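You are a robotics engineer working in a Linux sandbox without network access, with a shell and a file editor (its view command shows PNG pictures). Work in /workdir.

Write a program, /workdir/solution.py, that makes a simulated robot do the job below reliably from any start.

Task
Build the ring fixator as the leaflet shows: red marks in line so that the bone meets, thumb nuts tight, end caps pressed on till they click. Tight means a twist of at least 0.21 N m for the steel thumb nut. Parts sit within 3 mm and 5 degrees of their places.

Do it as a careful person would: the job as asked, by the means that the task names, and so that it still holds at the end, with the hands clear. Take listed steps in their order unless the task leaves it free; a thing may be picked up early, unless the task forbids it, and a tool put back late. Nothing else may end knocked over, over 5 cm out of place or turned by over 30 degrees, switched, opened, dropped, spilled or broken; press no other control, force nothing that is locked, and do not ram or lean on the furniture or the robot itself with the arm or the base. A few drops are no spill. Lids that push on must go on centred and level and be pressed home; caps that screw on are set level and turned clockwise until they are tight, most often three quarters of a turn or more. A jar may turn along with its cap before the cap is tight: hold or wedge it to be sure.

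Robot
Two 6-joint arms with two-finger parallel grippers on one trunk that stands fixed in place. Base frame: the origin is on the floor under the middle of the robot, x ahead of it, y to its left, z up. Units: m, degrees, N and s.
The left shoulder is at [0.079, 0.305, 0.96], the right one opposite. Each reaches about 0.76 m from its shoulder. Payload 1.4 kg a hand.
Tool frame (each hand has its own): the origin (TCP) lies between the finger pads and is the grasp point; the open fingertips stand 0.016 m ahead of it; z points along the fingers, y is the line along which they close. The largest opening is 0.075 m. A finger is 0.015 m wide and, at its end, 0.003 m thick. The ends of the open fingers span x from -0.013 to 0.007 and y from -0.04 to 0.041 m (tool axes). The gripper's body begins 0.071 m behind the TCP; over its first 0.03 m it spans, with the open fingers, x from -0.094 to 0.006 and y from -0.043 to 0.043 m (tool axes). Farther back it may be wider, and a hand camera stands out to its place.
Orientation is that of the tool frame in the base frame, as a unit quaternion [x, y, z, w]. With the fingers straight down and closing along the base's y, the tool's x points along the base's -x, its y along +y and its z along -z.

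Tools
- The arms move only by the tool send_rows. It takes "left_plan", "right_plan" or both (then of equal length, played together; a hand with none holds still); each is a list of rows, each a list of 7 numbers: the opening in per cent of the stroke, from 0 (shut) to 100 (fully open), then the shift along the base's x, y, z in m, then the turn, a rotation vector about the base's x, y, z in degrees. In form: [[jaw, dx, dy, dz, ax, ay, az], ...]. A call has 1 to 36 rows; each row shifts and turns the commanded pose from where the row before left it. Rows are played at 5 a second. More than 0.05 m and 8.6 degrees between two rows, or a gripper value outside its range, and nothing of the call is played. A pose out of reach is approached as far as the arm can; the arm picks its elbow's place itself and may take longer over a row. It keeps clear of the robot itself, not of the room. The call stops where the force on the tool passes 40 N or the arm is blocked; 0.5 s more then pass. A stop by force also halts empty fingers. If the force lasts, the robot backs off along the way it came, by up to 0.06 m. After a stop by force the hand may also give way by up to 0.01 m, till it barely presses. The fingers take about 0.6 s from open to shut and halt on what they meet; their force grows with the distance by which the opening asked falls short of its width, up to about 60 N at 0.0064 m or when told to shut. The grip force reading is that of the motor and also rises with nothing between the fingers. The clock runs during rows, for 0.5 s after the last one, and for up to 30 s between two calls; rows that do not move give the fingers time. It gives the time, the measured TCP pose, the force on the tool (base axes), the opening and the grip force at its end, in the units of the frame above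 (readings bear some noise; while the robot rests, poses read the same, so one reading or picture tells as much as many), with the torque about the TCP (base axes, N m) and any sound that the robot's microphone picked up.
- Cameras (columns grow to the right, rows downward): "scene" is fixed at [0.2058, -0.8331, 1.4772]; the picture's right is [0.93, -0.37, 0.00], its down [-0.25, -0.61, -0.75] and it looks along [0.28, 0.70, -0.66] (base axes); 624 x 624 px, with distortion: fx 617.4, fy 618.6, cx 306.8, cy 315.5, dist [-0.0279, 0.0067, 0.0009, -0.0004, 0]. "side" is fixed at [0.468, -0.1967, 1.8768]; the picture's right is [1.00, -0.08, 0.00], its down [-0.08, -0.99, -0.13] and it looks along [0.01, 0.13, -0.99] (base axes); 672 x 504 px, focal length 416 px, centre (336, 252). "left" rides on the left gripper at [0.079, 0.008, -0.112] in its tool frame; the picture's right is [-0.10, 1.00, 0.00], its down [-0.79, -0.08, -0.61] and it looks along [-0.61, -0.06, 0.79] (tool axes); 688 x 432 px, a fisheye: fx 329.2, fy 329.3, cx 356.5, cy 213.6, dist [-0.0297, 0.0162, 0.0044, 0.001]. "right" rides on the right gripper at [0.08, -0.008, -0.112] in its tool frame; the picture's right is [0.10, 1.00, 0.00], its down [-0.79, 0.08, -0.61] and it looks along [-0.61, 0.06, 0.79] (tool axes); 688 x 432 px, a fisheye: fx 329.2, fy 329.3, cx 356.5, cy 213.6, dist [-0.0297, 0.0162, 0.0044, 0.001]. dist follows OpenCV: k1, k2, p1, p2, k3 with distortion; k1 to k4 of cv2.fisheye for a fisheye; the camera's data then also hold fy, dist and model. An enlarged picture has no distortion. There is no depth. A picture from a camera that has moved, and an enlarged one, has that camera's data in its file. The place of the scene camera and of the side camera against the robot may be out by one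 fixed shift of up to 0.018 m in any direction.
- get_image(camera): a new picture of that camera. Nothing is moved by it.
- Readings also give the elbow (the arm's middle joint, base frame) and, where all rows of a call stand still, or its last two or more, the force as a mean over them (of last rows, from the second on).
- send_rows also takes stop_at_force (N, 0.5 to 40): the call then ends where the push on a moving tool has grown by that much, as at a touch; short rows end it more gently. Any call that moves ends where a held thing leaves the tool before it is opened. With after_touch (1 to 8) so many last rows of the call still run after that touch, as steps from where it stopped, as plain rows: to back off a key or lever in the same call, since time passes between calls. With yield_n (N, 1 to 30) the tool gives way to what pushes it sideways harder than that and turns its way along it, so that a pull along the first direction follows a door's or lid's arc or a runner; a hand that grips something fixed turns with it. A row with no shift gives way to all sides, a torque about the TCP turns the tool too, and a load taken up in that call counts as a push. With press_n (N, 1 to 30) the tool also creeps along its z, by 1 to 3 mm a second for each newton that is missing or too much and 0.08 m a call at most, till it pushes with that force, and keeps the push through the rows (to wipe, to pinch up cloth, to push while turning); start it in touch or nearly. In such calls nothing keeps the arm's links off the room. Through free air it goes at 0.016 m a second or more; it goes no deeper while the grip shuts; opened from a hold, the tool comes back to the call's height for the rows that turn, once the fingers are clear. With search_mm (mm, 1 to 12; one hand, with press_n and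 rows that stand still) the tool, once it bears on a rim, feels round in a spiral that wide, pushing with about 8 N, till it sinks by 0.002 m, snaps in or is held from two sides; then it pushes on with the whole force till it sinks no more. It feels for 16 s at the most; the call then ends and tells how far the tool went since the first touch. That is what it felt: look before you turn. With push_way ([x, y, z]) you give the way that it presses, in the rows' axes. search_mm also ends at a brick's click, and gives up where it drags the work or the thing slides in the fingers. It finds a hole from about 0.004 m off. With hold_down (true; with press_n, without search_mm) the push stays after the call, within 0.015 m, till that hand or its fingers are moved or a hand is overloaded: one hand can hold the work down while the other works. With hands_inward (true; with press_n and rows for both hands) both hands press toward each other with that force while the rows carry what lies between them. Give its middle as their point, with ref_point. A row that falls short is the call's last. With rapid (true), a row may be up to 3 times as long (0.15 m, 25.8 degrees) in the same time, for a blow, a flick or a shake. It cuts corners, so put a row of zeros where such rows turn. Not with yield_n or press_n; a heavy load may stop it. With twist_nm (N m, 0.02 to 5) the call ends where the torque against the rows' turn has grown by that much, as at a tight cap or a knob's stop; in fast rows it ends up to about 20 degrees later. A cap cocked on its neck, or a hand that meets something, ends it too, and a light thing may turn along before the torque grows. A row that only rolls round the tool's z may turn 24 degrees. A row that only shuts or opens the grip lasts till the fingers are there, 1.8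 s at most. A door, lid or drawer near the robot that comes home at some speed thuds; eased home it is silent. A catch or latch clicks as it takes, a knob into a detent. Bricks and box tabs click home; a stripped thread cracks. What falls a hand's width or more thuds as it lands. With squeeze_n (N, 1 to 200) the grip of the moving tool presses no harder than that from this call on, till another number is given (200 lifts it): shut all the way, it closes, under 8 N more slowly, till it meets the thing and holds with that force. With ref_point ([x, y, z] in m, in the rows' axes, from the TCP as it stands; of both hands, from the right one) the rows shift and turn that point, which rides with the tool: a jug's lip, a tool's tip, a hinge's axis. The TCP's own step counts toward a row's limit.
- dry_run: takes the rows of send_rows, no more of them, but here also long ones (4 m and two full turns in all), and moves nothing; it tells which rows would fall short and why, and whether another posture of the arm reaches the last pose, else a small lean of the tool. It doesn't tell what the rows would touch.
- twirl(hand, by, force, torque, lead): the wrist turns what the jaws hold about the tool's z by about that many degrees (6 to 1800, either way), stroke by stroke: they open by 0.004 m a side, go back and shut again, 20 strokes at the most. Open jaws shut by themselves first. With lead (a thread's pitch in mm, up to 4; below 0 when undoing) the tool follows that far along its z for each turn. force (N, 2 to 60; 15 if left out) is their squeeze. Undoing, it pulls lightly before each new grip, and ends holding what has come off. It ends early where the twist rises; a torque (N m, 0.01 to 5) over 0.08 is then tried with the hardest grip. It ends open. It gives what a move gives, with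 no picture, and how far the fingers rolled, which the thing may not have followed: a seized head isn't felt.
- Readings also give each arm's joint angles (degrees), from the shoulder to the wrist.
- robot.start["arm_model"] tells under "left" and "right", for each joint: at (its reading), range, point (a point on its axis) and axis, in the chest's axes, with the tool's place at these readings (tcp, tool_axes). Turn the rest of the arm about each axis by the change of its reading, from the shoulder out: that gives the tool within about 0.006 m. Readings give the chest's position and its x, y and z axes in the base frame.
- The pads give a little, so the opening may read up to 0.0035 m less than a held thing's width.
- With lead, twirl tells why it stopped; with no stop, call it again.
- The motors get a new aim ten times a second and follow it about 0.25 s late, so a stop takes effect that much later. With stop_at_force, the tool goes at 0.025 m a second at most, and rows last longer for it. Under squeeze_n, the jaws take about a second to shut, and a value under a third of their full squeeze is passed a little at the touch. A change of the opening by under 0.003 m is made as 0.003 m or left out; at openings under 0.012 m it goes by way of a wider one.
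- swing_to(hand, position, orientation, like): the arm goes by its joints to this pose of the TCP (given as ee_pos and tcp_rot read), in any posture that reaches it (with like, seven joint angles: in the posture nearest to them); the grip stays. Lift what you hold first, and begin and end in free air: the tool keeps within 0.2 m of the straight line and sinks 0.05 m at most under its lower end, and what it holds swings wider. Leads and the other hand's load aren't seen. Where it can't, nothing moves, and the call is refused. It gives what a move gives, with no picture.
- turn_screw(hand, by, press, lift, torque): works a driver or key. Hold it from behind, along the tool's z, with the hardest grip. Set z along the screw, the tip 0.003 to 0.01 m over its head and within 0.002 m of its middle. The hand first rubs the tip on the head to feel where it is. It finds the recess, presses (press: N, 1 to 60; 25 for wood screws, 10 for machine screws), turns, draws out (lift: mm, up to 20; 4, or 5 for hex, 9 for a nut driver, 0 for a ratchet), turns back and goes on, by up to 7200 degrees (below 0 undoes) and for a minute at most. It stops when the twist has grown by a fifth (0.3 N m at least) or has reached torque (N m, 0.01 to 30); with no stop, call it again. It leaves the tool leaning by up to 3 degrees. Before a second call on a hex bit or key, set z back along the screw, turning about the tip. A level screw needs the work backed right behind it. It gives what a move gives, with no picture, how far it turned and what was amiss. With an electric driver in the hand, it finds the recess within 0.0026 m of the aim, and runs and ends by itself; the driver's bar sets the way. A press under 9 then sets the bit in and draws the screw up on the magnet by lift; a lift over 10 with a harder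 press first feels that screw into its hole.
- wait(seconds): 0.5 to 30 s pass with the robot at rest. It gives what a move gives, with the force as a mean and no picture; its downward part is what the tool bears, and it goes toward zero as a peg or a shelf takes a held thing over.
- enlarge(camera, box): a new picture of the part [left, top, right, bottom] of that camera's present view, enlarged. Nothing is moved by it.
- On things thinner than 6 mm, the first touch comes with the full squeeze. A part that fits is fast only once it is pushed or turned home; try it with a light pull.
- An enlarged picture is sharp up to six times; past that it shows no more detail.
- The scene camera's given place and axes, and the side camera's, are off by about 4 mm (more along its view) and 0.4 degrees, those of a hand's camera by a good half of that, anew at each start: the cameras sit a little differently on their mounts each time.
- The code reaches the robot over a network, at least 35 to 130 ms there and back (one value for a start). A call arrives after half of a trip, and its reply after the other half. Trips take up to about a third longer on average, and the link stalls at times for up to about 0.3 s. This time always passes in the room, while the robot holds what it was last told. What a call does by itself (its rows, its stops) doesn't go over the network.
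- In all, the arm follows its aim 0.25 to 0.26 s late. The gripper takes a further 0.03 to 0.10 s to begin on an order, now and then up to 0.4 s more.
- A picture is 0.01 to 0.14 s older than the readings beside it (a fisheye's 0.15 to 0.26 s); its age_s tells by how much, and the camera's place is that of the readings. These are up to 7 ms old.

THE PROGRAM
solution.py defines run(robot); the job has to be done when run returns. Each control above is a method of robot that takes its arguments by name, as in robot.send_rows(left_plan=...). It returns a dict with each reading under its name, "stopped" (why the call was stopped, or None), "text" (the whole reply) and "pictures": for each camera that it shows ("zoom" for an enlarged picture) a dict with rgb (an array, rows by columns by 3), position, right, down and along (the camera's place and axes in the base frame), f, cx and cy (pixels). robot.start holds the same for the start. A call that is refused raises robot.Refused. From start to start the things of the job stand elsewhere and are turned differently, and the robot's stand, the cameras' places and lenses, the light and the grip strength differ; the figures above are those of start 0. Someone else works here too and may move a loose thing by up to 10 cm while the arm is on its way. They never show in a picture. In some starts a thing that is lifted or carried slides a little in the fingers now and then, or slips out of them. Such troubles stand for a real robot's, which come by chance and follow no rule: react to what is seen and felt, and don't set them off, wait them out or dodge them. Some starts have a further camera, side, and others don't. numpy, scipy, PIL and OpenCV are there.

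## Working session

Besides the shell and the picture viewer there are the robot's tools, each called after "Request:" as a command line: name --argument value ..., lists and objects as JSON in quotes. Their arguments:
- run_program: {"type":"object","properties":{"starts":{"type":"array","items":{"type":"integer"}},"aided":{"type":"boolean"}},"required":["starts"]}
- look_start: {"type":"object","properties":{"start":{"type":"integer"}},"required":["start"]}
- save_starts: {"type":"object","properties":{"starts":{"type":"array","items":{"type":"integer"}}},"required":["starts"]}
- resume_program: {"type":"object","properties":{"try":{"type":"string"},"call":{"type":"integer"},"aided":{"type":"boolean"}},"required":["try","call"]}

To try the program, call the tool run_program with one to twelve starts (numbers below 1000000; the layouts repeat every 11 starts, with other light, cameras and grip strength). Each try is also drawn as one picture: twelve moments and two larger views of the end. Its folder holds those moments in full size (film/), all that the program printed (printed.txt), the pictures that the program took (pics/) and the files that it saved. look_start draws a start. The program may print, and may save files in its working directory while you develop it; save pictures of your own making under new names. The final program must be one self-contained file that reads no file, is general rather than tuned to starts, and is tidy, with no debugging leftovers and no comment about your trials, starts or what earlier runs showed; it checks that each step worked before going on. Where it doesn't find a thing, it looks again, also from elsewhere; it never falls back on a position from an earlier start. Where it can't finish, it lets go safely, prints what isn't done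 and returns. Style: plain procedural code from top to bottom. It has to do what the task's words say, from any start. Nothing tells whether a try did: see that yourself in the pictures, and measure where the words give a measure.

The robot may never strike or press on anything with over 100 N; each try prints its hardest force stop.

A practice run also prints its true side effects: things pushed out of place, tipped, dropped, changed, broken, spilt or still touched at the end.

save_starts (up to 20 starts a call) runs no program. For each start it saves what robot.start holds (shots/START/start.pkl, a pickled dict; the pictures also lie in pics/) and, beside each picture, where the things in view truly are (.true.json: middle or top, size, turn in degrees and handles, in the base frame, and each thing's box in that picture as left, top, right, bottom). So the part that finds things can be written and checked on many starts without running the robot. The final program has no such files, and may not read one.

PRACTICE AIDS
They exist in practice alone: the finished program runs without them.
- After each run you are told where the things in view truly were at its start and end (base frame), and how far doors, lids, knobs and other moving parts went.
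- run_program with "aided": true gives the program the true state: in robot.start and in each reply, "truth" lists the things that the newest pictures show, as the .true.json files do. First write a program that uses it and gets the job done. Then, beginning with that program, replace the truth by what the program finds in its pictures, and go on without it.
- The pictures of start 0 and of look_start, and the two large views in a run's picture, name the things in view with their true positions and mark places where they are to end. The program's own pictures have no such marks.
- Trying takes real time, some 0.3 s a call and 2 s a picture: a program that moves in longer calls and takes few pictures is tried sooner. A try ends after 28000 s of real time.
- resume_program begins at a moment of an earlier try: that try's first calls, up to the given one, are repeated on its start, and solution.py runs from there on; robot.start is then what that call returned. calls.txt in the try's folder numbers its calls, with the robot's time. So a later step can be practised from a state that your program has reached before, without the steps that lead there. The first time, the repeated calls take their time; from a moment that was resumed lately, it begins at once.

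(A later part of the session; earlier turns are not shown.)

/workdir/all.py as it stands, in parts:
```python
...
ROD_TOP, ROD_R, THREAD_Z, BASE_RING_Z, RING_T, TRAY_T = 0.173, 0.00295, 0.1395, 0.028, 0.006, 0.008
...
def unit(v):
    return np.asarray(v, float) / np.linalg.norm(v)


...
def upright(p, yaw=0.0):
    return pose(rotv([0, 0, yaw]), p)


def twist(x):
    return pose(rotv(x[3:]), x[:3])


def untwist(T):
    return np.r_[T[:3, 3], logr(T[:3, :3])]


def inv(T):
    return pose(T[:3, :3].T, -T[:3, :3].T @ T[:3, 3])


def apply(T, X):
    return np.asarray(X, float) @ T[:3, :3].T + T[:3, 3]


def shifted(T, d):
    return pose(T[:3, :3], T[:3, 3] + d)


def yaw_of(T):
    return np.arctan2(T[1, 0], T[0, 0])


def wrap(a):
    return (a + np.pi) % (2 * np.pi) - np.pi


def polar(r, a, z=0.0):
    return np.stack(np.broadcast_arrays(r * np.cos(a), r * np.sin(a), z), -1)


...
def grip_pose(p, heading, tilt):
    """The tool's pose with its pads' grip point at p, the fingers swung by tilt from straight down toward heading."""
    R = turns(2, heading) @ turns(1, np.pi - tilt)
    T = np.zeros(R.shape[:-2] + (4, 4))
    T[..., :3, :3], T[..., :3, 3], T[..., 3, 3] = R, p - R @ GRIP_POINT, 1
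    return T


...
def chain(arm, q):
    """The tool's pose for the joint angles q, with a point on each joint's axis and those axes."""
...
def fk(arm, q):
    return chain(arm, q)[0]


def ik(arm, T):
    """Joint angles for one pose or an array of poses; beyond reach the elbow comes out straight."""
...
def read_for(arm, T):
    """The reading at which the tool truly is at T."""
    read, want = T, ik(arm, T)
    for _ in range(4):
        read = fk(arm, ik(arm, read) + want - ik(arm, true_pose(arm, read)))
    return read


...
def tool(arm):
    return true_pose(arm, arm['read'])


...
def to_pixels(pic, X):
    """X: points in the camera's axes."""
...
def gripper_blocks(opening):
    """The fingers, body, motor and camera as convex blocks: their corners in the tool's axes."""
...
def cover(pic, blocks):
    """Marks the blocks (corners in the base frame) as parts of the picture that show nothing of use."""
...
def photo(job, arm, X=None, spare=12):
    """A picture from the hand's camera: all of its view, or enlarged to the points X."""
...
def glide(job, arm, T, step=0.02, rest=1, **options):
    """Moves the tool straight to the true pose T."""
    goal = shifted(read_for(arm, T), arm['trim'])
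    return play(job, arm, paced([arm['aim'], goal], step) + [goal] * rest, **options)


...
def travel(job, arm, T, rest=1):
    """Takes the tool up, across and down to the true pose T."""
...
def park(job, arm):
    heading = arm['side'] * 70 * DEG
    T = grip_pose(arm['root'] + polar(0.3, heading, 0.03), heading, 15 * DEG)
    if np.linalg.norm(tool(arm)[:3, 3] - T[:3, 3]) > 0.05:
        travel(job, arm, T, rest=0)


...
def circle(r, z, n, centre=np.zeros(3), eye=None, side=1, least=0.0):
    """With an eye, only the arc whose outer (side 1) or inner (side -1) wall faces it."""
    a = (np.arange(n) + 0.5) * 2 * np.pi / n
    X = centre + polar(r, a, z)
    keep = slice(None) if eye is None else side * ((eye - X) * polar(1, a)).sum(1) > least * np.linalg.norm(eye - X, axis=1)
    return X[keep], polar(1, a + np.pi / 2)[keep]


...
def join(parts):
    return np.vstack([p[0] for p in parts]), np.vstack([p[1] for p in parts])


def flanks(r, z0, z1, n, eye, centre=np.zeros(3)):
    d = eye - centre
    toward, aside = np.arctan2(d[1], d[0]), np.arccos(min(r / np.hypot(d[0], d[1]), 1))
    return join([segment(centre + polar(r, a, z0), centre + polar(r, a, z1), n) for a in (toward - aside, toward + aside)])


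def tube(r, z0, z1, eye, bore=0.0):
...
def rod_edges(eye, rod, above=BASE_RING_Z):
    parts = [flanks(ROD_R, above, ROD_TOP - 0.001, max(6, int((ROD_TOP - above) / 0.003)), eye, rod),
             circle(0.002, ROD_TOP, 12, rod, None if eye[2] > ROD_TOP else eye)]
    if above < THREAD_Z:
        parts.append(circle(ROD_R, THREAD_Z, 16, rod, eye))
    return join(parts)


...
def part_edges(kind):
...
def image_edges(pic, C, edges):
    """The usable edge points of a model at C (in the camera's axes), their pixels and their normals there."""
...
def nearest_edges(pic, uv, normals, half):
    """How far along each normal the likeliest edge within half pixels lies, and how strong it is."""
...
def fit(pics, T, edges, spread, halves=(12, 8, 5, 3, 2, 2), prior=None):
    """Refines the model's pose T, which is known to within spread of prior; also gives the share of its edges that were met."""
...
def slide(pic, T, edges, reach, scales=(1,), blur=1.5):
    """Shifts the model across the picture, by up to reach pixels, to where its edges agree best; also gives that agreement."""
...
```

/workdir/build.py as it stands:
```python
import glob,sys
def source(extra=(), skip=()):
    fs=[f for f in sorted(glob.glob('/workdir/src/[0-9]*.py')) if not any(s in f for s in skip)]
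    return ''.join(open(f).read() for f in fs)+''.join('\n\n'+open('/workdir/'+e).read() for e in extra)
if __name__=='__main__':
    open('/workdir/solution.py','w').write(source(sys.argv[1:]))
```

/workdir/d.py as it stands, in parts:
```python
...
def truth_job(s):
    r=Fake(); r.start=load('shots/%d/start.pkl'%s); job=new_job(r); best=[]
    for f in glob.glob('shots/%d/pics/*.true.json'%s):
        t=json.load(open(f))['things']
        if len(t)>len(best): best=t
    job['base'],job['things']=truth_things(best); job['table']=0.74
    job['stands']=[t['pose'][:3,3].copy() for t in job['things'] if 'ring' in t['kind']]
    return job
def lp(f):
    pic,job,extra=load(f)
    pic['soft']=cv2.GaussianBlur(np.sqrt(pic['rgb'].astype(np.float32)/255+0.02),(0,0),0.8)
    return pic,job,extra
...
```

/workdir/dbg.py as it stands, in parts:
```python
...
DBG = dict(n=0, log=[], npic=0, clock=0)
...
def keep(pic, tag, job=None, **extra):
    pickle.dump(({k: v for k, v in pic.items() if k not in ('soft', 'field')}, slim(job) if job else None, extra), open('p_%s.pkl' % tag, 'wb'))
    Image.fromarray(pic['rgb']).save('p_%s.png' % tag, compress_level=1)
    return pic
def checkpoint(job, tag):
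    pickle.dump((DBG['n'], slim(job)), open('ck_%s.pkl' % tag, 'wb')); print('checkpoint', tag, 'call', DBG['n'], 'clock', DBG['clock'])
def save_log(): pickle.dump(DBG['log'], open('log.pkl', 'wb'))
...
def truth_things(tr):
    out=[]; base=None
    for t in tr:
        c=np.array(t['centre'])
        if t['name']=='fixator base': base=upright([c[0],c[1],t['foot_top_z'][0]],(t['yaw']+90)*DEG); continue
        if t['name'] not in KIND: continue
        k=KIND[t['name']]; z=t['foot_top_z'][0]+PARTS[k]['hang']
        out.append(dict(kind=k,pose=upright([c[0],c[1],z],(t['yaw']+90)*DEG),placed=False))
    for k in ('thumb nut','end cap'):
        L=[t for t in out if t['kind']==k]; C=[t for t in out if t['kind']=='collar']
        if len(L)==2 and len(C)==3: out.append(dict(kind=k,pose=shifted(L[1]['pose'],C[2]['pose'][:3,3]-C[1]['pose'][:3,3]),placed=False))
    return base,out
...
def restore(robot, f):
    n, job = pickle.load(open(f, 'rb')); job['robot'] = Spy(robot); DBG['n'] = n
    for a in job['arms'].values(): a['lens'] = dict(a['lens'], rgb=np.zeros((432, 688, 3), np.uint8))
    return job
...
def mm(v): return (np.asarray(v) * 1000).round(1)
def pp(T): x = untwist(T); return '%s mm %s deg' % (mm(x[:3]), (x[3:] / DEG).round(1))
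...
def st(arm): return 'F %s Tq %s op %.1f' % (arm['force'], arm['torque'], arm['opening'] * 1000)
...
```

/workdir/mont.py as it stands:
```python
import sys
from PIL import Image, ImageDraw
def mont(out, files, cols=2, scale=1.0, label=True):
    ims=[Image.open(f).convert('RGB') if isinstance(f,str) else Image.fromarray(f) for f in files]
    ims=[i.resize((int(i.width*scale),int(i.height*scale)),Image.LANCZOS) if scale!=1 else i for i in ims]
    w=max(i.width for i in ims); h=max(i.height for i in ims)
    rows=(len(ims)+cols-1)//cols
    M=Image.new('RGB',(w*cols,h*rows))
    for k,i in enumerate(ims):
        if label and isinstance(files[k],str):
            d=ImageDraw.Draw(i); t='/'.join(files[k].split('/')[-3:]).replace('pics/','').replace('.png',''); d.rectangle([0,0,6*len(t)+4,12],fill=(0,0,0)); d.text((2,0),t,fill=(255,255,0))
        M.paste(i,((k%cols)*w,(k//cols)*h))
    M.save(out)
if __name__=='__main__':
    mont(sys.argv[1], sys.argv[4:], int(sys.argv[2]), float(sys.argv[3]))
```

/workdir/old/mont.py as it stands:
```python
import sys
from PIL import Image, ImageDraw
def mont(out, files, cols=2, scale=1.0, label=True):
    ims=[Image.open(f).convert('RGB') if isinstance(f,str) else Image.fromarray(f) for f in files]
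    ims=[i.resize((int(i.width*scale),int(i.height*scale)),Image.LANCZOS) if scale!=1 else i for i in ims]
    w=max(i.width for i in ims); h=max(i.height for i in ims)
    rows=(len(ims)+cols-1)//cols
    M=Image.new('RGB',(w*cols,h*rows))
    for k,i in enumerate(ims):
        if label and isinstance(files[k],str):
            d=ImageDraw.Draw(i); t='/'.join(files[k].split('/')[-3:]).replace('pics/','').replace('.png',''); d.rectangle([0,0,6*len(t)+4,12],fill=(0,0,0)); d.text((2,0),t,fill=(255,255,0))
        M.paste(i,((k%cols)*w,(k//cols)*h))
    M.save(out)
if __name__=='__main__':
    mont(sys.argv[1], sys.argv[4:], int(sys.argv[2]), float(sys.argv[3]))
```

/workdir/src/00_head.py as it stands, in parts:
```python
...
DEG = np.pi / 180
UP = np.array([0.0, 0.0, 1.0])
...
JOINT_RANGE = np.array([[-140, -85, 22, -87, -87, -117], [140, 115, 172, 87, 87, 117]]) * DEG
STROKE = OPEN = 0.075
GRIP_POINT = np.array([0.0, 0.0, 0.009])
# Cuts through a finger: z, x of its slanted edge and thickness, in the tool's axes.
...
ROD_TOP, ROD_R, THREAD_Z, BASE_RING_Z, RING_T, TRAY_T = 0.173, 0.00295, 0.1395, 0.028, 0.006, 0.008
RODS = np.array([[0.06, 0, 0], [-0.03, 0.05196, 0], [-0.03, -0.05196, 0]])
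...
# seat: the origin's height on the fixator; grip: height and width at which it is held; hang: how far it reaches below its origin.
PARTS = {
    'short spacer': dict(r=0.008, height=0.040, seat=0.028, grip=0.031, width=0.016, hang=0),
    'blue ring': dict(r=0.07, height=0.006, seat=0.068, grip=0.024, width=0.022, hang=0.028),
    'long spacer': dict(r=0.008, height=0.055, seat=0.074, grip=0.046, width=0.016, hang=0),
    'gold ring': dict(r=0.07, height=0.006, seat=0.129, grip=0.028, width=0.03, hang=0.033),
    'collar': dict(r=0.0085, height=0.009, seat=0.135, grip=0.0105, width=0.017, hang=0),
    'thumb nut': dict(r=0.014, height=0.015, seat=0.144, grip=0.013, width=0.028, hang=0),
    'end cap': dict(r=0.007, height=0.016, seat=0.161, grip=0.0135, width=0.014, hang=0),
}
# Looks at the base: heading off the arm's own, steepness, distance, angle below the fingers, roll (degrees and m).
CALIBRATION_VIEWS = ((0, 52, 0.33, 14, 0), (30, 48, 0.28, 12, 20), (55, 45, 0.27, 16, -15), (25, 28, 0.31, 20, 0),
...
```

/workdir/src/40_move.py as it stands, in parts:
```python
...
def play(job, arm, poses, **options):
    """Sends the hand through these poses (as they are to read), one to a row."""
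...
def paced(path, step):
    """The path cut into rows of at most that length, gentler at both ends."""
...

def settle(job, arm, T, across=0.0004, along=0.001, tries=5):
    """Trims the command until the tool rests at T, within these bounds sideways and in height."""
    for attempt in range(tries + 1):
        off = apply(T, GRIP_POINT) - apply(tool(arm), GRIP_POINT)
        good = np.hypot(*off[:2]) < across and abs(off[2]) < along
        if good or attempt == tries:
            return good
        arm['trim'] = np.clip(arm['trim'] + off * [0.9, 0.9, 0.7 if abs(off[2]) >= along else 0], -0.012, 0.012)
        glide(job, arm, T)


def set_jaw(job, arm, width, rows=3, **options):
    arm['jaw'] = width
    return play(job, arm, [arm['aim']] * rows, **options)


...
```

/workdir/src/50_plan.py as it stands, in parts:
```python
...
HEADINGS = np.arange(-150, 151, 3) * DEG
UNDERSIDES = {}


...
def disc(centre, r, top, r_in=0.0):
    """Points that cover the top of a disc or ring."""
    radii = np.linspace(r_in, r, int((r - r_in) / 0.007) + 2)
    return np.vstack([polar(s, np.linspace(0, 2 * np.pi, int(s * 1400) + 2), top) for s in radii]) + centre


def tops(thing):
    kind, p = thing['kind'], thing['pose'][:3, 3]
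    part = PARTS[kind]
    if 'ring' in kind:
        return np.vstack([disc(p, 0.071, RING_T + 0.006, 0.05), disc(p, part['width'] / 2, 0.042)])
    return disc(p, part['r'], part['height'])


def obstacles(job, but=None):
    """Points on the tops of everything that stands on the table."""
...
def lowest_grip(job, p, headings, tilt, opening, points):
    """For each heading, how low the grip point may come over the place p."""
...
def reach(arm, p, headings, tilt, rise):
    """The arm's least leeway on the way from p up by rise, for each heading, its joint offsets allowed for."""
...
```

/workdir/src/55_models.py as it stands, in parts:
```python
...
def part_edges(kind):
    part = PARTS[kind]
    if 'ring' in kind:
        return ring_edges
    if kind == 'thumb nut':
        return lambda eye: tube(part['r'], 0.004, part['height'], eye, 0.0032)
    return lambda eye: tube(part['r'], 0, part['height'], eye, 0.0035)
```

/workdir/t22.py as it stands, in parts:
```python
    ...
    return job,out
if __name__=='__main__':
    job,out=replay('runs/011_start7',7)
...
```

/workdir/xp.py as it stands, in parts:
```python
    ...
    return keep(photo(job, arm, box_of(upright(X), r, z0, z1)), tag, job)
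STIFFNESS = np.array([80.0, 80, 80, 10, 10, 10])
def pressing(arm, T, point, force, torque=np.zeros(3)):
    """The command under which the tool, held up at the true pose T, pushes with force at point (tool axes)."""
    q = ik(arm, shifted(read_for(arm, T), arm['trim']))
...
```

```bash
cd /workdir && python3 - <<'EOF'
import re
s=open('src/00_head.py').read()
s=s.replace("STROKE = OPEN = 0.075\n","STIFFNESS = np.array([80.0, 80, 80, 10, 10, 10])\nSTROKE = OPEN = 0.075\n")
open('src/00_head.py','w').write(s)
s=open('src/40_move.py').read()
a=s.index('def settle('); b=s.index('def set_jaw(')
s=s[:a]+'''def approach(job, arm, T):
    """Comes down to the true pose T, always from the same side, so that the joints' play and friction come out alike each time."""
    aside = np.cross(UP, unit((T[:3, 3] - arm['root']) * [1, 1, 0])) * arm['side']
    goal = shifted(read_for(dict(arm, slack=arm['side']), T), arm['trim'])
    start = shifted(goal, 0.0035 * aside + 0.008 * UP)
    steps = [shifted(goal, s * aside + z * UP) for s, z in ((0.0035, 0.008), (0.002, 0.006), (0.0007, 0.004), (0, 0.002), (0, 0))]
    return play(job, arm, paced([arm['aim'], start], 0.012) + steps)


def settle(job, arm, T, across=0.0007, along=0.001, tries=4):
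    """Approaches T, and trims the command until the tool rests there, within these bounds sideways and in height."""
    for _ in range(tries):
        approach(job, arm, T)
        off = apply(T, GRIP_POINT) - apply(tool(arm), GRIP_POINT)
        if np.hypot(*off[:2]) < across and abs(off[2]) < along:
            return True
        arm['trim'] = np.clip(arm['trim'] + 0.85 * off, -0.012, 0.012)
    return False


def pressing(arm, T, point, force, torque=np.zeros(3)):
    """The command under which the tool, when held up at the true pose T, pushes with that force at point (tool axes)."""
    q = ik(arm, shifted(read_for(arm, T), arm['trim']))
    read, points, axes = chain(arm, q)
    return fk(arm, q + (np.cross(axes, apply(read, point) - points) @ force + axes @ torque) / STIFFNESS)


'''+s[b:]
open('src/40_move.py','w').write(s)
s=open('src/50_plan.py').read()
s=s.replace('''        return np.vstack([disc(p, 0.071, RING_T + 0.006, 0.05), disc(p, part['width'] / 2, 0.042)])''','''        bolts = apply(thing['pose'], polar(0.06, np.array(part['bolts']) * DEG))
        return np.vstack([disc(p, 0.07, RING_T, 0.05), disc(p, part['width'] / 2, part['height'])] + [disc(b, 0.005, 0.0115) for b in bolts])''')
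s+='''

def seat_of(job, kind, rod):
    """The pose in which a part is to end; rings have no rod of their own."""
    return job['base'] @ upright((0 if rod is None else RODS[rod]) + UP * PARTS[kind]['seat'])


def strain(leeways):
    return np.where(leeways > 0, 2 * np.maximum(15 - leeways / DEG, 0) - 0.03 * np.minimum(leeways / DEG, 40), np.inf)


def cramped(free):
    """A cost for headings that lie next to blocked ones."""
    return sum(1.0 - np.minimum(np.roll(free, k), np.roll(free, -k)) for k in (1, 2, 3))


def picking_costs(job, arm, thing, tilt, points):
    part = PARTS[thing['kind']]
    p = apply(thing['pose'], UP * part['grip'])
    free = lowest_grip(job, p, HEADINGS, tilt, part['width'] + GAPE, points) <= p[2]
    return np.where(free, strain(reach(arm, p, HEADINGS, tilt, 0.04)) + cramped(free), np.inf)


def placing_costs(job, arm, kind, rod, tilt, points):
    """For each heading: its cost, and how far above its seat the part has to be let go."""
    part = PARTS[kind]
    p = apply(seat_of(job, kind, rod), UP * part['grip'])
    drops = np.maximum(lowest_grip(job, p, HEADINGS, tilt, part['width'] + EASE, points) - p[2], 0)
    travel_on_rod = ROD_TOP - part['seat']
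    costs = strain(reach(arm, p, HEADINGS, tilt, travel_on_rod + 0.015)) + part['care'] * drops + cramped(drops < drops.min() + 0.01)
    return np.where(drops < max(travel_on_rod - 0.02, 1e-4), costs, np.inf), drops


def choose(job, things, rod):
    """The easiest way to bring one of these things to its place with one hand, or None."""
    best = dict(cost=np.inf)
    for thing in things:
        points = obstacles(job, thing)
        for tilt in TILTS:
            for arm in job['arms'].values():
                picks = picking_costs(job, arm, thing, tilt, points)
                places, drops = placing_costs(job, arm, thing['kind'], rod, tilt, points)
                if rod is None:
                    turn = wrap(yaw_of(thing['pose']) - yaw_of(job['base']))
                    picks = np.nan_to_num(np.interp(HEADINGS + turn, HEADINGS, picks), nan=np.inf, posinf=np.inf)
                    i = j = np.argmin(picks + places)
                else:
                    i, j, turn = picks.argmin(), places.argmin(), 0
                cost = picks[i] + places[j] + 0.15 * abs(tilt / DEG - 35)
                if cost < best['cost']:
                    best = dict(cost=cost, thing=thing, arm=arm, tilt=tilt, pick=HEADINGS[i] + turn, place=HEADINGS[j], drop=drops[j])
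    return best if best['cost'] < np.inf else None
'''
s=s.replace("UNDERSIDES = {}\n","TILTS = np.arange(15, 56, 5) * DEG\nGAPE, EASE = 0.014, 0.007\nUNDERSIDES = {}\n")
open('src/50_plan.py','w').write(s)
s=open('src/00_head.py').read()
a=s.index("PARTS = {"); b=s.index("# Looks at the base")
s=s[:a]+'''PARTS = {
    'short spacer': dict(r=0.008, height=0.040, seat=0.028, grip=0.032, width=0.016, hang=0, care=60),
    'blue ring': dict(r=0.07, height=0.035, seat=0.068, grip=0.027, width=0.022, hang=0.028, care=400, bolts=(30, 90, 210, 270)),
    'long spacer': dict(r=0.008, height=0.055, seat=0.074, grip=0.047, width=0.016, hang=0, care=60),
    'gold ring': dict(r=0.07, height=0.041, seat=0.129, grip=0.028, width=0.03, hang=0.033, care=400, bolts=(90, 150, 270, 330)),
    'collar': dict(r=0.0085, height=0.009, seat=0.135, grip=0.0105, width=0.017, hang=0, care=100),
    'thumb nut': dict(r=0.014, height=0.015, seat=0.144, grip=0.013, width=0.028, hang=0, care=1e5),
    'end cap': dict(r=0.007, height=0.016, seat=0.161, grip=0.0135, width=0.014, hang=0, care=1e5),
}
'''+s[b:]
open('src/00_head.py','w').write(s)
EOF
cat > t9.py <<'EOF'
from d import *
import sys
for s in map(int,sys.argv[1:]):
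    job=truth_job(s); B=job['base']; print('L',s,B[:2,3],len(job['things'])); t0=time.time()
    for kind,part in PARTS.items():
        line=''
        for rod in ([None] if 'ring' in kind else range(3)):
            L=[t for t in job['things'] if t['kind']==kind and not t['placed']]
            w=choose(job,L,rod)
            if w is None: line+=' | ---- RELAY ---------------------'; th=L[0]
            else: th=w['thing']; line+=' | %s t%2d %4d>%4d c %4.1f drop %3d'%(w['arm']['hand'][0],round(w['tilt']/DEG),round(w['pick']/DEG),round(w['place']/DEG),w['cost'],w['drop']*1000)
            th['placed']=True; th['pose']=seat_of(job,kind,rod)
        print('  %-12s'%kind,line)
    print('  %.1fs'%(time.time()-t0))
EOF
python3 t9.py 7 2
```

```text
L 7 [ 0.483 -0.05 ] 17
  short spacer  | l t45  -54> -48 c  0.8 drop  25 | l t35  -57> -36 c -0.2 drop  37 | l t35  -48> -45 c  0.2 drop  37
  blue ring     | l t30   36> -48 c -1.0 drop   0
  long spacer   | l t45  -63> -36 c -0.6 drop   0 | l t35  -63> -57 c -2.4 drop   0 | l t35  -54> -45 c -1.8 drop   0
  gold ring     | r t35  -61>  27 c -2.4 drop   0
  collar        | r t35  -84>  33 c -2.3 drop   1 | r t35  -75>  15 c -2.3 drop   0 | r t35  -54> -15 c -2.3 drop   0
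  thumb nut     | r t35  -90>  15 c -2.4 drop   0 | r t35  -78>   3 c -2.4 drop   0 | r t35  -45> -18 c -2.4 drop   0
  end cap       | r t35  -90>  15 c -2.4 drop   0 | r t35  -72>   3 c -2.4 drop   0 | r t35  -18> -18 c -2.4 drop   0
  4.1s
L 2 [ 0.578 -0.054] 17
  short spacer  | l t55  -39> -33 c 22.9 drop  63 | l t40  -60> -33 c  0.4 drop  32 | l t55  -36> -39 c  0.9 drop   5
  blue ring     | l t45   40> -39 c 18.7 drop  38
  long spacer   | ---- RELAY --------------------- | l t40  -63> -33 c -1.4 drop   0 | l t50  -54> -39 c  0.4 drop   0
  gold ring     | r t35  -61>  27 c -1.8 drop   0
  collar        | r t45  -27>  24 c -0.2 drop   1 | r t35  -75>  36 c -1.9 drop   0 | r t35  -48>  27 c -2.3 drop   1
  thumb nut     | r t45  -39>  24 c -0.3 drop   0 | r t35  -78>  30 c -2.0 drop   0 | r t35  -45>  -6 c -2.4 drop   0
  end cap       | r t45  -51>  24 c -0.3 drop   0 | r t35  -78>  30 c -2.0 drop   0 | r t35  -33>  -6 c -2.4 drop   0
  2.2s
```

```bash
cd /workdir && cat > src/70_handle.py <<'EOF'


# ---------------------------------------------------------------- picking up

def outline_of(T, r, z0, z1):
    return apply(T, np.vstack([polar(r, np.arange(8) * np.pi / 4, z) for z in (z0, z1)]))


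def picture_of(job, arm, kind, T, margin):
    part = PARTS[kind]
    return photo(job, arm, outline_of(T, part['r'] + margin, -margin, part['height'] + margin))


def free_turn(kind, spread):
    return spread if 'ring' in kind else 1e-4


def locate(job, arm, thing, margin):
    """Measures a standing thing's place anew, if it is within margin of where it was last seen."""
    kind, edges = thing['kind'], part_edges(thing['kind'])
    pic = picture_of(job, arm, kind, thing['pose'], margin)
    pixels = pic['f'] * margin / np.linalg.norm(thing['pose'][:3, 3] - pic['pose'][:3, 3])
    T, _ = slide(pic, thing['pose'], edges, int(min(pixels, 110)), (0.94, 0.97, 1, 1.03, 1.06))
    T, share = fit([pic], T, edges, [0.005] * 3 + [0.01, 0.01, free_turn(kind, 0.05)])
    note('locate', pic, job, T, edges, share, T[:3, 3] - thing['pose'][:3, 3])
    if share > 0.6:
        thing['pose'] = upright(T[:3, 3], yaw_of(T))
    return share > 0.6


def check_hold(job, arm, kind):
    """Measures how the part sits in the fingers; False if it is not seen there."""
    edges, held = part_edges(kind), arm['held']
    pic = picture_of(job, arm, kind, tool(arm) @ held, 0.005)
    pic['covered'][:] = 0
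    cover(pic, [apply(pic['tool'], b) for b in gripper_blocks(arm['opening'] + 0.002)[:-1]])
    T, share = fit([pic], pic['tool'] @ held, edges, [0.003] * 3 + [0.06, 0.06, free_turn(kind, 0.05)], (32, 24, 16, 12, 8, 5, 3, 2, 2))
    note('hold', pic, job, T, edges, share, untwist(inv(held) @ inv(pic['tool']) @ T))
    if share > 0.55:
        arm['held'] = inv(pic['tool']) @ T
    return share > 0.55


def pick_up(job, way):
    arm, thing = way['arm'], way['thing']
    part = PARTS[thing['kind']]

    def grip():
        return grip_pose(apply(thing['pose'], UP * part['grip']), way['pick'], way['tilt'])

    arm['jaw'] = part['width'] + GAPE + 0.006
    travel(job, arm, shifted(grip(), UP * 0.04), rest=2)
    if not locate(job, arm, thing, 0.012):
        return False
    arm['jaw'] = part['width'] + GAPE
    settle(job, arm, grip(), 0.001, 0.001)
    if not locate(job, arm, thing, 0.005):
        return False
    if np.linalg.norm(apply(tool(arm), GRIP_POINT) - apply(grip(), GRIP_POINT)) > 0.0018:
        settle(job, arm, grip(), 0.001, 0.001)
    held = inv(tool(arm)) @ thing['pose']
    held[1, 3] -= apply(held, UP * part['grip'])[1]
    set_jaw(job, arm, 0, 1)
    print('  opening', arm['opening'], 'grip point', mm(apply(held, UP * part['grip'])))
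    arm['held'], arm['load_depth'] = held, part['grip'] + part['hang'] + 0.008
    glide(job, arm, shifted(grip(), UP * (0.025 + part['hang'])), 0.012, rest=0)
    return True


# ---------------------------------------------------------------- putting on the rods

def frame_edges(job):
    """The model of what still shows of the rods."""
    tops = [max([BASE_RING_Z] + [PARTS[t['kind']]['seat'] + (RING_T if t['rod'] is None else PARTS[t['kind']]['height'])
                                for t in job['things'] if t['placed'] and t['rod'] in (None, rod)]) for rod in range(3)]
    return lambda eye: join([rod_edges(eye, p, top) for p, top in zip(RODS, tops) if top < ROD_TOP - 0.005])


def sight_rods(job, arm, kind):
    """The fixator's pose as the hand's camera has it just now, or None."""
    part, edges = PARTS[kind], frame_edges(job)
    pic = photo(job, arm, apply(job['base'], np.vstack([RODS + UP * z for z in (0.13, ROD_TOP)])), 20)
    if 'ring' not in kind:
        cover(pic, [outline_of(pic['tool'] @ arm['held'], part['r'] + 0.002, -0.001, part['height'])])
    T, _ = slide(pic, job['base'], edges, 20, (0.98, 1, 1.02))
    T, share = fit([pic], T, edges, [0.003] * 3 + [0.002] * 3)
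    note('rods', pic, job, T, edges, share, apply(T, UP * ROD_TOP) - apply(job['base'], UP * ROD_TOP))
    return T if share > 0.55 else None


def line_up(job, way, rod):
    """Brings the held part just over the tip of its rod; gives the part's pose for when it is level with that tip."""
    arm, kind = way['arm'], way['thing']['kind']
    place = UP * ROD_TOP + (0 if rod is None else RODS[rod])
    yaw = 0 if rod is None else yaw_of(way['thing']['pose']) + way['place'] - way['pick'] - yaw_of(job['base'])
    mouth = job['base'] @ upright(place, yaw)
    travel(job, arm, shifted(mouth, UP * 0.014) @ inv(arm['held']), rest=2)
    if not check_hold(job, arm, kind):
        return None
    for _ in range(3):
        settle(job, arm, shifted(mouth, UP * 0.004) @ inv(arm['held']), 0.0008, 0.002, 3)
        seen = sight_rods(job, arm, kind)
        if seen is None:
            return None
        mouth = seen @ upright(place, yaw)
        off = inv(mouth) @ tool(arm) @ arm['held']
        print('  off', pp(off))
        if np.hypot(*off[:2, 3]) + (rod is None) * 0.06 * abs(yaw_of(off)) < 0.0009:
            break
    return mouth


def depth_on(arm, mouth):
    """Where the held part is, seen from the rod's tip."""
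    return (tool(arm) @ arm['held'])[:3, 3] - mouth[:3, 3]


def push_down(arm, mouth, d, force):
    return pressing(arm, shifted(mouth, d) @ inv(arm['held']), arm['held'][:3, 3], -UP * force)


def find_hole(job, arm, mouth, deep):
    """Presses the part lightly on the tip, and circles if need be, until it has sunk that deep."""
    play(job, arm, [push_down(arm, mouth, UP * z, f) for z, f in ((0.002, 0), (0, 0), (-0.001, 0.6), (-0.001, 1.2), (-0.001, 1.8), (-0.001, 1.8))])
    print('  pressed', mm(depth_on(arm, mouth)))
    for radius in (0.0012, 0.002, 0.0028, 0.0036):
        if depth_on(arm, mouth)[2] < -deep:
            return True
        play(job, arm, [push_down(arm, mouth, polar(radius, a, -0.001), 2.5) for a in np.arange(1, 13) * np.pi / 6])
        print('  circled', mm(depth_on(arm, mouth)))
    return depth_on(arm, mouth)[2] < -deep


def slide_down(job, arm, mouth, depth):
    """Guides the part down its rod, step by step as it follows."""
    line, stalls = depth_on(arm, mouth) * [1, 1, 0], 0
    while stalls < 2:
        z = depth_on(arm, mouth)[2]
        if z < 0.001 - depth:
            break
        step = min(0.016, depth + z)
        play(job, arm, [push_down(arm, mouth, line + UP * (z - k * step), 0.6) for k in (0.25, 0.5, 0.75, 1)])
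        stalls = stalls + 1 if z - depth_on(arm, mouth)[2] < 0.25 * step else 0
    print('  slid', mm(depth_on(arm, mouth)), 'of', mm(depth), st(arm))
    return -depth_on(arm, mouth)[2]


def let_go(job, arm, width):
    """Eases the hand's push, opens and goes up."""
    T = tool(arm)
    glide(job, arm, T, rest=0)
    set_jaw(job, arm, width, 4)
    arm['held'], arm['load_depth'] = None, 0.0
    glide(job, arm, shifted(T, UP * max(0.01, job['table'] + ROD_TOP + 0.025 - T[2, 3])), 0.015, rest=0)
EOF
cat >> dbg.py <<'EOF'
def note(tag, pic, job, T, edges, share, d):
    DBG['npic'] += 1; name = '%03d_%s' % (DBG['n'], tag)
    keep(pic, name, job, T=T)
    im = pic['rgb'].copy(); X, uv, n = image_edges(pic, inv(pic['pose']) @ T, edges)
    for u, v in uv: cv2.circle(im, (int(round(u * 16)), int(round(v * 16))), 14, (255, 0, 255), -1, cv2.LINE_AA, 4)
    Image.fromarray(im).save('p_%s.png' % name, compress_level=1)
    print('  %s share %.2f d %s' % (name, share, mm(d[:3])), (d[3:] / DEG).round(1) if len(d) > 3 else '')
EOF
sed -i "s/placed=False))/placed=False,rod=None))/" dbg.py d.py
cat > e10.py <<'EOF'
def run(robot):
    job = restore(robot, '/workdir/runs/011_start7/ck_cal.pkl'); L, R = job['arms']['left'], job['arms']['right']
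    for t in job['things']: t['rod'] = None
    try:
        for kind in ('short spacer', 'blue ring', 'long spacer', 'gold ring', 'collar'):
            part = PARTS[kind]
            for rod in ([None] if 'ring' in kind else range(3)):
                way = choose(job, [t for t in job['things'] if t['kind'] == kind and not t['placed']], rod); arm = way['arm']
                print(kind, rod, arm['hand'], np.round([way['tilt'] / DEG, way['pick'] / DEG, way['place'] / DEG, way['drop'] * 1000]))
                park(job, R if arm is L else L)
                assert pick_up(job, way)
                mouth = line_up(job, way, rod)
                assert find_hole(job, arm, mouth, 0.004)
                slide_down(job, arm, mouth, ROD_TOP - part['seat'] - way['drop'])
                let_go(job, arm, part['width'] + EASE)
                way['thing'].update(placed=True, rod=rod, pose=seat_of(job, kind, rod))
            checkpoint(job, kind.replace(' ', '_'))
    except Exception: traceback.print_exc()
    save_log()
EOF
sed -i '/^STIFFNESS/,$d' xp.py; python3 build.py dbg.py xp.py e10.py
```

```text
(no output)
```

Request:
resume_program --try "runs/011_start7" --call 45 --aided true

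```text
start 7: the program ran to its end; ended at 194 s after 69 calls; force stops 0; side effects: fix short2 is still touched; picture: runs/014_start7/film.png
truly, at the start (base frame, m): fixator base middle [0.483, -0.05, 0.826], turned -90.0 degrees; blue fixator ring middle [0.531, 0.146, 0.788], turned -6.0 degrees; gold fixator ring middle [0.464, -0.254, 0.786], turned -178.0 degrees; long spacer middle [0.471, 0.331, 0.775], turned -98.0 degrees; short spacer middle [0.478, 0.386, 0.768], turned -98.0 degrees; steel collar middle [0.501, -0.403, 0.752], turned -81.0 degrees; long spacer middle [0.525, 0.324, 0.775], turned -98.0 degrees; short spacer middle [0.533, 0.378, 0.768], turned -98.0 degrees; steel collar middle [0.555, -0.394, 0.752], turned -81.0 degrees; long spacer middle [0.58, 0.316, 0.775], turned -98.0 degrees; short spacer middle [0.587, 0.371, 0.768], turned -98.0 degrees; steel collar middle [0.61, -0.386, 0.752], turned -81.0 degrees; steel thumb nut middle [0.509, -0.452, 0.755], turned -81.0 degrees; end cap middle [0.517, -0.502, 0.756], turned -81.0 degrees; steel thumb nut middle [0.563, -0.444, 0.755], turned -81.0 degrees; end cap middle [0.571, -0.493, 0.756], turned -81.0 degrees
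truly, at the end (base frame, m): fixator base middle [0.483, -0.05, 0.826], turned -90.0 degrees; blue fixator ring middle [0.531, 0.146, 0.788], turned -6.0 degrees; gold fixator ring middle [0.464, -0.254, 0.786], turned -178.0 degrees; long spacer middle [0.47, 0.33, 0.775], turned -97.0 degrees; short spacer middle [0.542, -0.05, 0.788], turned -91.0 degrees; steel collar middle [0.501, -0.403, 0.752], turned -81.0 degrees; long spacer middle [0.524, 0.323, 0.775], turned -97.0 degrees; short spacer middle [0.453, 0.002, 0.788], turned -64.0 degrees; steel collar middle [0.555, -0.394, 0.752], turned -81.0 degrees; long spacer middle [0.579, 0.316, 0.775], turned -97.0 degrees; short spacer middle [0.449, -0.099, 0.933], turned -94.0 degrees; steel collar middle [0.61, -0.386, 0.752], turned -81.0 degrees; steel thumb nut middle [0.509, -0.452, 0.755], turned -81.0 degrees; end cap middle [0.517, -0.502, 0.756], turned -81.0 degrees; steel thumb nut middle [0.563, -0.444, 0.755], turned -81.0 degrees; end cap middle [0.571, -0.493, 0.756], turned -81.0 degrees
short spacer 0 left [ 45. -54. -48.  26.]
  047_locate share 0.86 d [1.1 1.4 1.5] 
  050_locate share 0.88 d [-0.2  1.1  0.1] 
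  opening 0.015 grip point [-0.2  0.   9.1]
  056_hold share 0.87 d [-1.4  0.9 -0.1] [ 0.9 -0.2  0. ]
  060_rods share 0.88 d [-0.1  0.1 -0.3] 
  off [ 0.6 -0.1  3.9] mm [ 0.3  0.  -0. ] deg
  pressed [ -1.5   1.6 -11.3]
  slid [  -1.1    1.6 -119.2] of 119.4 F [-0.1 -0.3 -0.4] Tq [-0.01  0.    0.05] op 15.0
short spacer 1 left [ 35. -60. -36.  37.]
  073_locate share 0.88 d [-0.1  2.1  1.5] 
  076_locate share 0.91 d [-0.2  0.6  0.3] 
  opening 0.0147 grip point [-0.3  0.   8.1]
  080_hold share 0.62 d [-1.1  0.5  0. ] [ 0.8 -1.  -0. ]
  083_rods share 0.92 d [-0.   0.1 -0. ] 
  off [-0.3  0.   5. ] mm [ 0.3  0.  -0. ] deg
  pressed [-1.4  1.1 -5.2]
  slid [  -1.3    1.5 -107.2] of 107.8 F [ 0.2 -0.7 -0.4] Tq [ 0.02 -0.01  0.  ] op 14.7
short spacer 2 left [ 35. -51. -48.  37.]
  097_locate share 0.90 d [-0.   1.5  0.9] 
  101_locate share 0.88 d [-0.4  0.6  0.7] 
  opening 0.0149 grip point [-0.4  0.   8.3]
  105_hold share 0.66 d [ 0.3 -1.2 -2.4] [3.2 2.3 0. ]
  109_rods share 0.94 d [-0.4 -0.1  0.1] 
  off [0.1 0.9 3. ] mm [ 0.4  0.5 -0.1] deg
  pressed [-1.7  0.7 -2.8]
  circled [-2.2  1.8 -3.1]
  circled [-2.   1.9 -3.1]
  circled [-2.2  2.3 -3.1]
  circled [-1.6  2.8 -2.9]
Traceback (most recent call last):
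  File "solution.py", line 1123, in run
    assert find_hole(job, arm, mouth, 0.004)
           ~~~~~~~~~^^^^^^^^^^^^^^^^^^^^^^^^
AssertionError
```

```bash
cd /workdir; r=runs/014_start7; python3 mont.py tmp/m.png 3 0.75 $r/p_097_locate.png $r/p_101_locate.png $r/p_105_hold.png $r/p_109_rods.png $r/p_080_hold.png $r/p_056_hold.png
```

```text
(no output)
```

View /workdir/tmp/m.png

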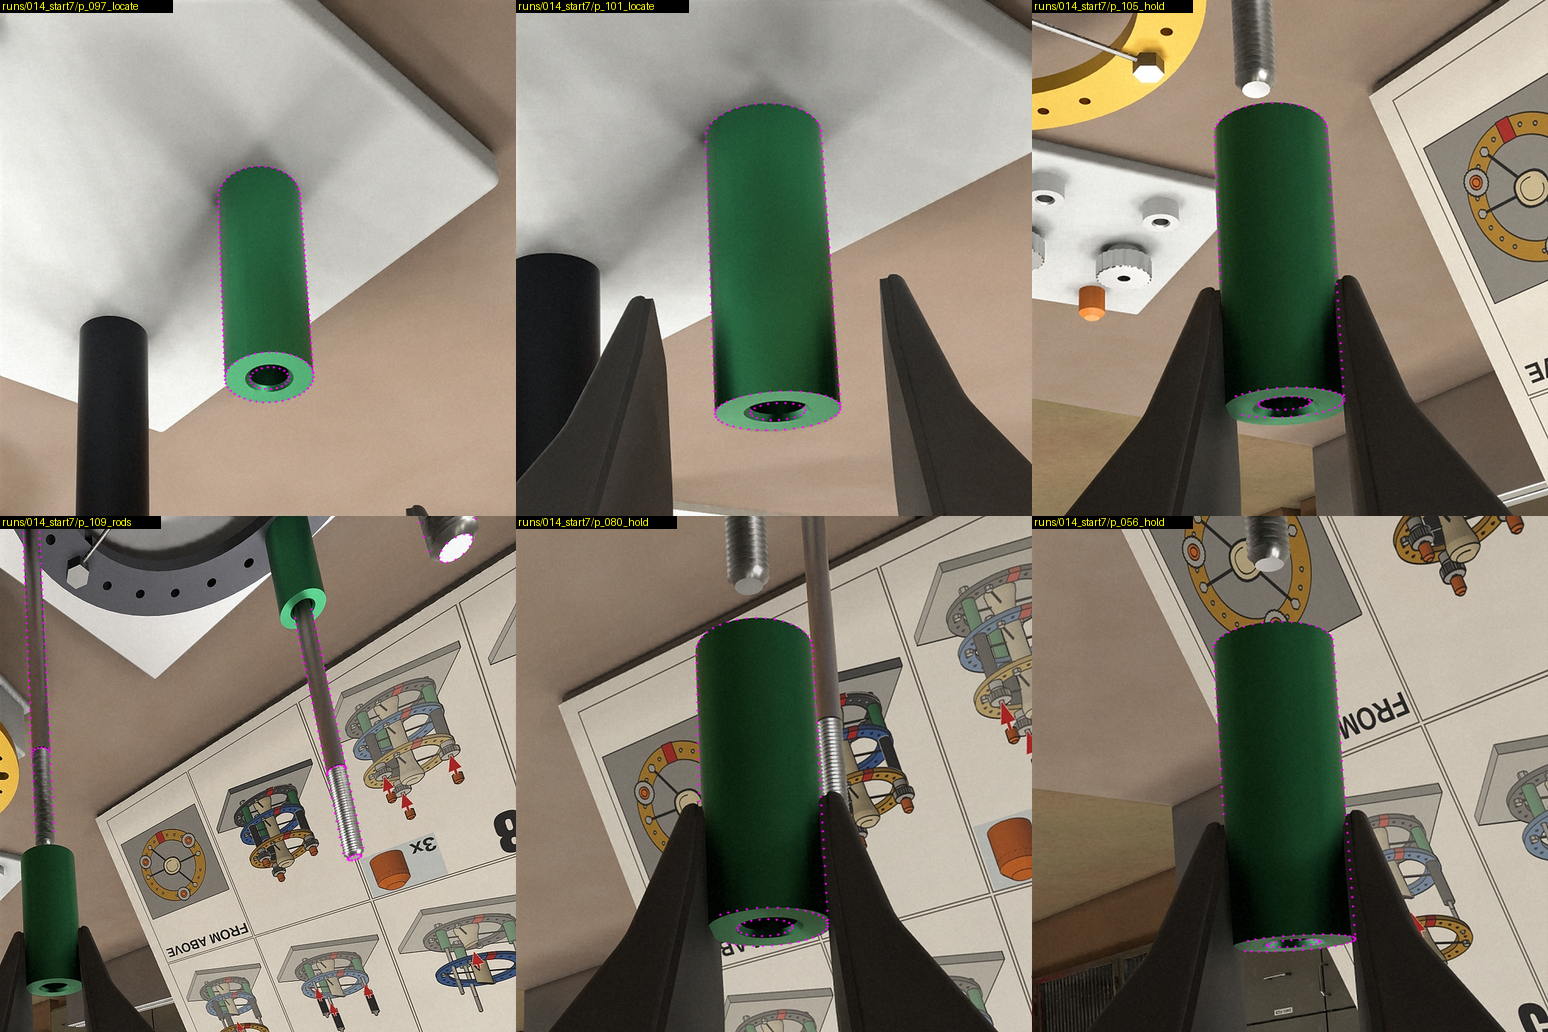

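```bash
cd /workdir && cat > t24.py <<'EOF'
from d import *
import sys
def resid(pic,T,groups,half=3):
    out={}
    for name,e in groups.items():
        C=inv(pic['pose'])@T; X,uv,n=image_edges(pic,C,e)
        if len(X)<3: continue
        off,s=nearest_edges(pic,uv,n,half)
        c=to_pixels(pic,apply(C,[0,0,X[:,2].mean()])) if name!='flank' else to_pixels(pic,apply(C,X*[0,0,1]))
        sg=np.sign(((uv-c)*n).sum(1)); ok=s>0
        out[name]='%+.2f(%d/%d)'%(np.median((off*sg)[ok]) if ok.any() else np.nan,ok.sum(),len(ok))
    return out
def sub(part,f):
    def e(eye):
        X,a=part(eye); k=f(X,eye); return X[k],a[k]
    return e
if __name__=='__main__':
  h=0.04; r=0.008
  G=dict(flank=lambda eye: flanks(r,0,h,30,eye), bottom=lambda eye: circle(r,0,60,eye=eye,least=0.3), topnear=lambda eye: circle(r,h,60,eye=eye,least=0.3),
       topfar=lambda eye: circle(r,h,60,eye=eye,side=-1,least=0.3), bore=lambda eye: circle(0.00435,h,30))
  for f in sorted(glob.glob('runs/014_start7/p_*_locate.pkl')+glob.glob('runs/014_start7/p_*_hold.pkl')):
    pic,job,e=lp(f); L=job['arms']['left']
    E=lambda eye: tube(r,0,h,eye,0.00435)
    T0=e['T'] if 'locate' in f else pic['tool']@L['held']
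    if 'hold' in f:
        pic['covered'][:]=0; cover(pic,[apply(pic['tool'],b) for b in gripper_blocks(L['opening']-0.004)[:-1]])
    T,sc=slide(pic,T0,E,30,(0.99,1,1.01))
    T,sh=fit([pic],T,E,[0.003]*3+[0.03,0.03,1e-4],(8,5,3,2,2))
    d=unit((T[:3,3]-pic['pose'][:3,3])*[1,1,0]); lat=np.cross(UP,d); m=apply(T,UP*0.02)-apply(T0,UP*0.02)
    print(f[-15:-4],int(pic['f']),'sh %.2f'%sh,'mid moved depth %.2f lat %.2f z %.2f'%(m@d*1e3,m@lat*1e3,m[2]*1e3),'lean d %.1f lat %.1f'%(T[:3,2]@d/DEG,T[:3,2]@lat/DEG),'(was %.1f %.1f)'%(T0[:3,2]@d/DEG,T0[:3,2]@lat/DEG),(T[:3,3]*1000).round(1),resid(pic,T,G))
EOF
python3 t24.py
```

```text
_047_locate 1054 sh 0.99 mid moved depth 0.02 lat 0.00 z -0.01 lean d 0.5 lat -0.5 (was 0.4 -0.5) [476.  380.4 751.7] {'flank': '-0.13(60/60)', 'bottom': '+0.11(22/22)', 'topnear': '+0.08(22/22)', 'topfar': '+0.15(24/24)', 'bore': '-0.02(30/30)'}
_050_locate 1444 sh 0.99 mid moved depth 0.03 lat 0.00 z -0.01 lean d 0.3 lat -0.5 (was 0.2 -0.5) [475.8 381.5 751.8] {'flank': '-0.08(60/60)', 'bottom': '+0.04(22/22)', 'topnear': '-0.01(23/23)', 'topfar': '+0.06(26/26)', 'bore': '-0.02(30/30)'}
/p_056_hold 1468 sh 0.96 mid moved depth -1.42 lat -0.72 z -0.05 lean d 0.9 lat -0.6 (was 0.3 0.1) [535.  -54.5 928.6] {'flank': '-0.20(36/36)', 'bottom': '+0.10(22/22)', 'topnear': '-0.05(12/12)', 'topfar': '+0.02(13/13)', 'bore': '-0.08(25/25)'}
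_073_locate 1157 sh 0.97 mid moved depth 0.02 lat 0.00 z -0.02 lean d 0.4 lat -0.5 (was 0.3 -0.4) [529.7 372.7 751.7] {'flank': '-0.10(60/60)', 'bottom': '+0.08(21/21)', 'topnear': '+0.09(22/22)', 'topfar': '+0.04(24/24)', 'bore': '+0.01(30/30)'}
_076_locate 1475 sh 0.99 mid moved depth 0.02 lat 0.00 z -0.01 lean d 0.3 lat -0.4 (was 0.2 -0.4) [529.5 373.3 752.1] {'flank': '-0.11(60/60)', 'bottom': '+0.04(22/22)', 'topnear': '+0.04(23/23)', 'topfar': '+0.03(25/25)', 'bore': '-0.11(30/30)'}
/p_080_hold 1475 sh 0.93 mid moved depth -0.91 lat -0.80 z -0.00 lean d 1.1 lat -0.1 (was 0.8 0.2) [447.1  -3.5 926.5] {'flank': '+0.13(35/35)', 'bottom': '-0.01(22/22)', 'topnear': '+0.07(11/11)', 'topfar': '-0.10(13/13)', 'bore': '-0.13(24/24)'}
_097_locate 1134 sh 0.99 mid moved depth 0.00 lat 0.00 z 0.00 lean d 0.4 lat -0.4 (was 0.3 -0.4) [583.7 364.8 751.2] {'flank': '-0.17(60/60)', 'bottom': '+0.10(20/20)', 'topnear': '+0.12(22/22)', 'topfar': '+0.06(24/24)', 'bore': '+0.07(30/30)'}
_101_locate 1473 sh 0.99 mid moved depth 0.02 lat 0.00 z -0.01 lean d 0.1 lat -0.5 (was 0.1 -0.5) [583.4 365.4 751.8] {'flank': '-0.13(60/60)', 'bottom': '+0.11(22/22)', 'topnear': '+0.07(23/23)', 'topfar': '+0.33(25/25)', 'bore': '-0.11(30/30)'}
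/p_105_hold 1452 sh 0.94 mid moved depth -1.04 lat -0.77 z -0.36 lean d 1.4 lat -0.1 (was 0.9 0.3) [ 448. -106.  924.] {'flank': '-0.33(36/36)', 'bottom': '+0.12(22/22)', 'topnear': '+0.08(11/11)', 'topfar': '+0.06(12/12)', 'bore': '-0.10(25/25)'}
```

```bash
cd /workdir && python3 - <<'EOF'
s=open('src/55_models.py').read()
s=s.replace("return lambda eye: tube(part['r'], 0, part['height'], eye, 0.0035)","return lambda eye: tube(part['r'], 0, part['height'], eye, 0.00435)")
open('src/55_models.py','w').write(s)
s=open('src/70_handle.py').read()
a=s.index("def check_hold("); b=s.index("def pick_up(")
s=s[:a]+'''def check_hold(job, arm, kind):
    """Measures how the part sits in the fingers; False if it is not seen there."""
    edges, held = part_edges(kind), arm['held']
    pic = picture_of(job, arm, kind, tool(arm) @ held, 0.007)
    pic['covered'][:] = 0
    cover(pic, [apply(pic['tool'], b) for b in gripper_blocks(arm['opening'] - 0.003)[:-1]])
    best = None, 0.55
    for pitch in (0, -4, 4, -9, 9):
        T = pic['tool'] @ upright(GRIP_POINT) @ twist([0, 0, 0, 0, pitch * DEG, 0]) @ upright(-GRIP_POINT) @ held
        T, _ = slide(pic, T, edges, int(pic['f'] * 0.05), (0.98, 0.99, 1, 1.01, 1.02))
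        T, share = fit([pic], T, edges, [0.002] * 3 + [0.03, 0.03, free_turn(kind, 0.05)], (8, 8, 5, 3, 2, 2))
        best = max(best, (T, share - 0.004 * abs(pitch)), key=lambda found: found[1])
        if share > 0.88:
            break
    note('hold', pic, job, T if best[0] is None else best[0], edges, best[1], untwist(inv(held) @ inv(pic['tool']) @ (T if best[0] is None else best[0])))
    if best[0] is not None:
        arm['held'] = inv(pic['tool']) @ best[0]
    return best[0] is not None


'''+s[b:]
open('src/70_handle.py','w').write(s)
EOF
cat >> xp.py <<'EOF'
def bias_probe(job, way, rod, mouth, depth):
    arm, kind = way['arm'], way['thing']['kind']; place = UP * ROD_TOP + (0 if rod is None else RODS[rod])
    d = polar(1, way['place']); line = depth_on(arm, mouth) * [1, 1, 0]; z = depth_on(arm, mouth)[2]
    for f in (1.5, -1.5):
        play(job, arm, [pressing(arm, shifted(mouth, line + UP * z) @ inv(arm['held']), arm['held'][:3, 3], d * f * k) for k in (0.5, 1, 1)])
        check_hold(job, arm, kind); seen = sight_rods(job, arm, kind)
        o = (tool(arm) @ arm['held'])[:3, 3] - apply(seen, place)
        print('  PROBE %+.1f N: by readings %.2f, by camera depth %.2f lat %.2f z %.1f' % (f, depth_on(arm, mouth) @ d * 1e3, o @ d * 1e3, o @ np.cross(UP, d) * 1e3, o[2] * 1e3))
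    play(job, arm, [push_down(arm, mouth, line + UP * z, 0)])
EOF
python3 - <<'EOF'
s=open('/workdir/e10.py').read()
s=s.replace("                slide_down(job","                if rod in (None, 0):\n                    if 'spacer' in kind: slide_down(job, arm, mouth, 0.01)\n                    bias_probe(job, way, rod, mouth, 0.01)\n                slide_down(job")
open('/workdir/e10.py','w').write(s)
EOF
python3 build.py dbg.py xp.py e10.py
```

```text
(no output)
```

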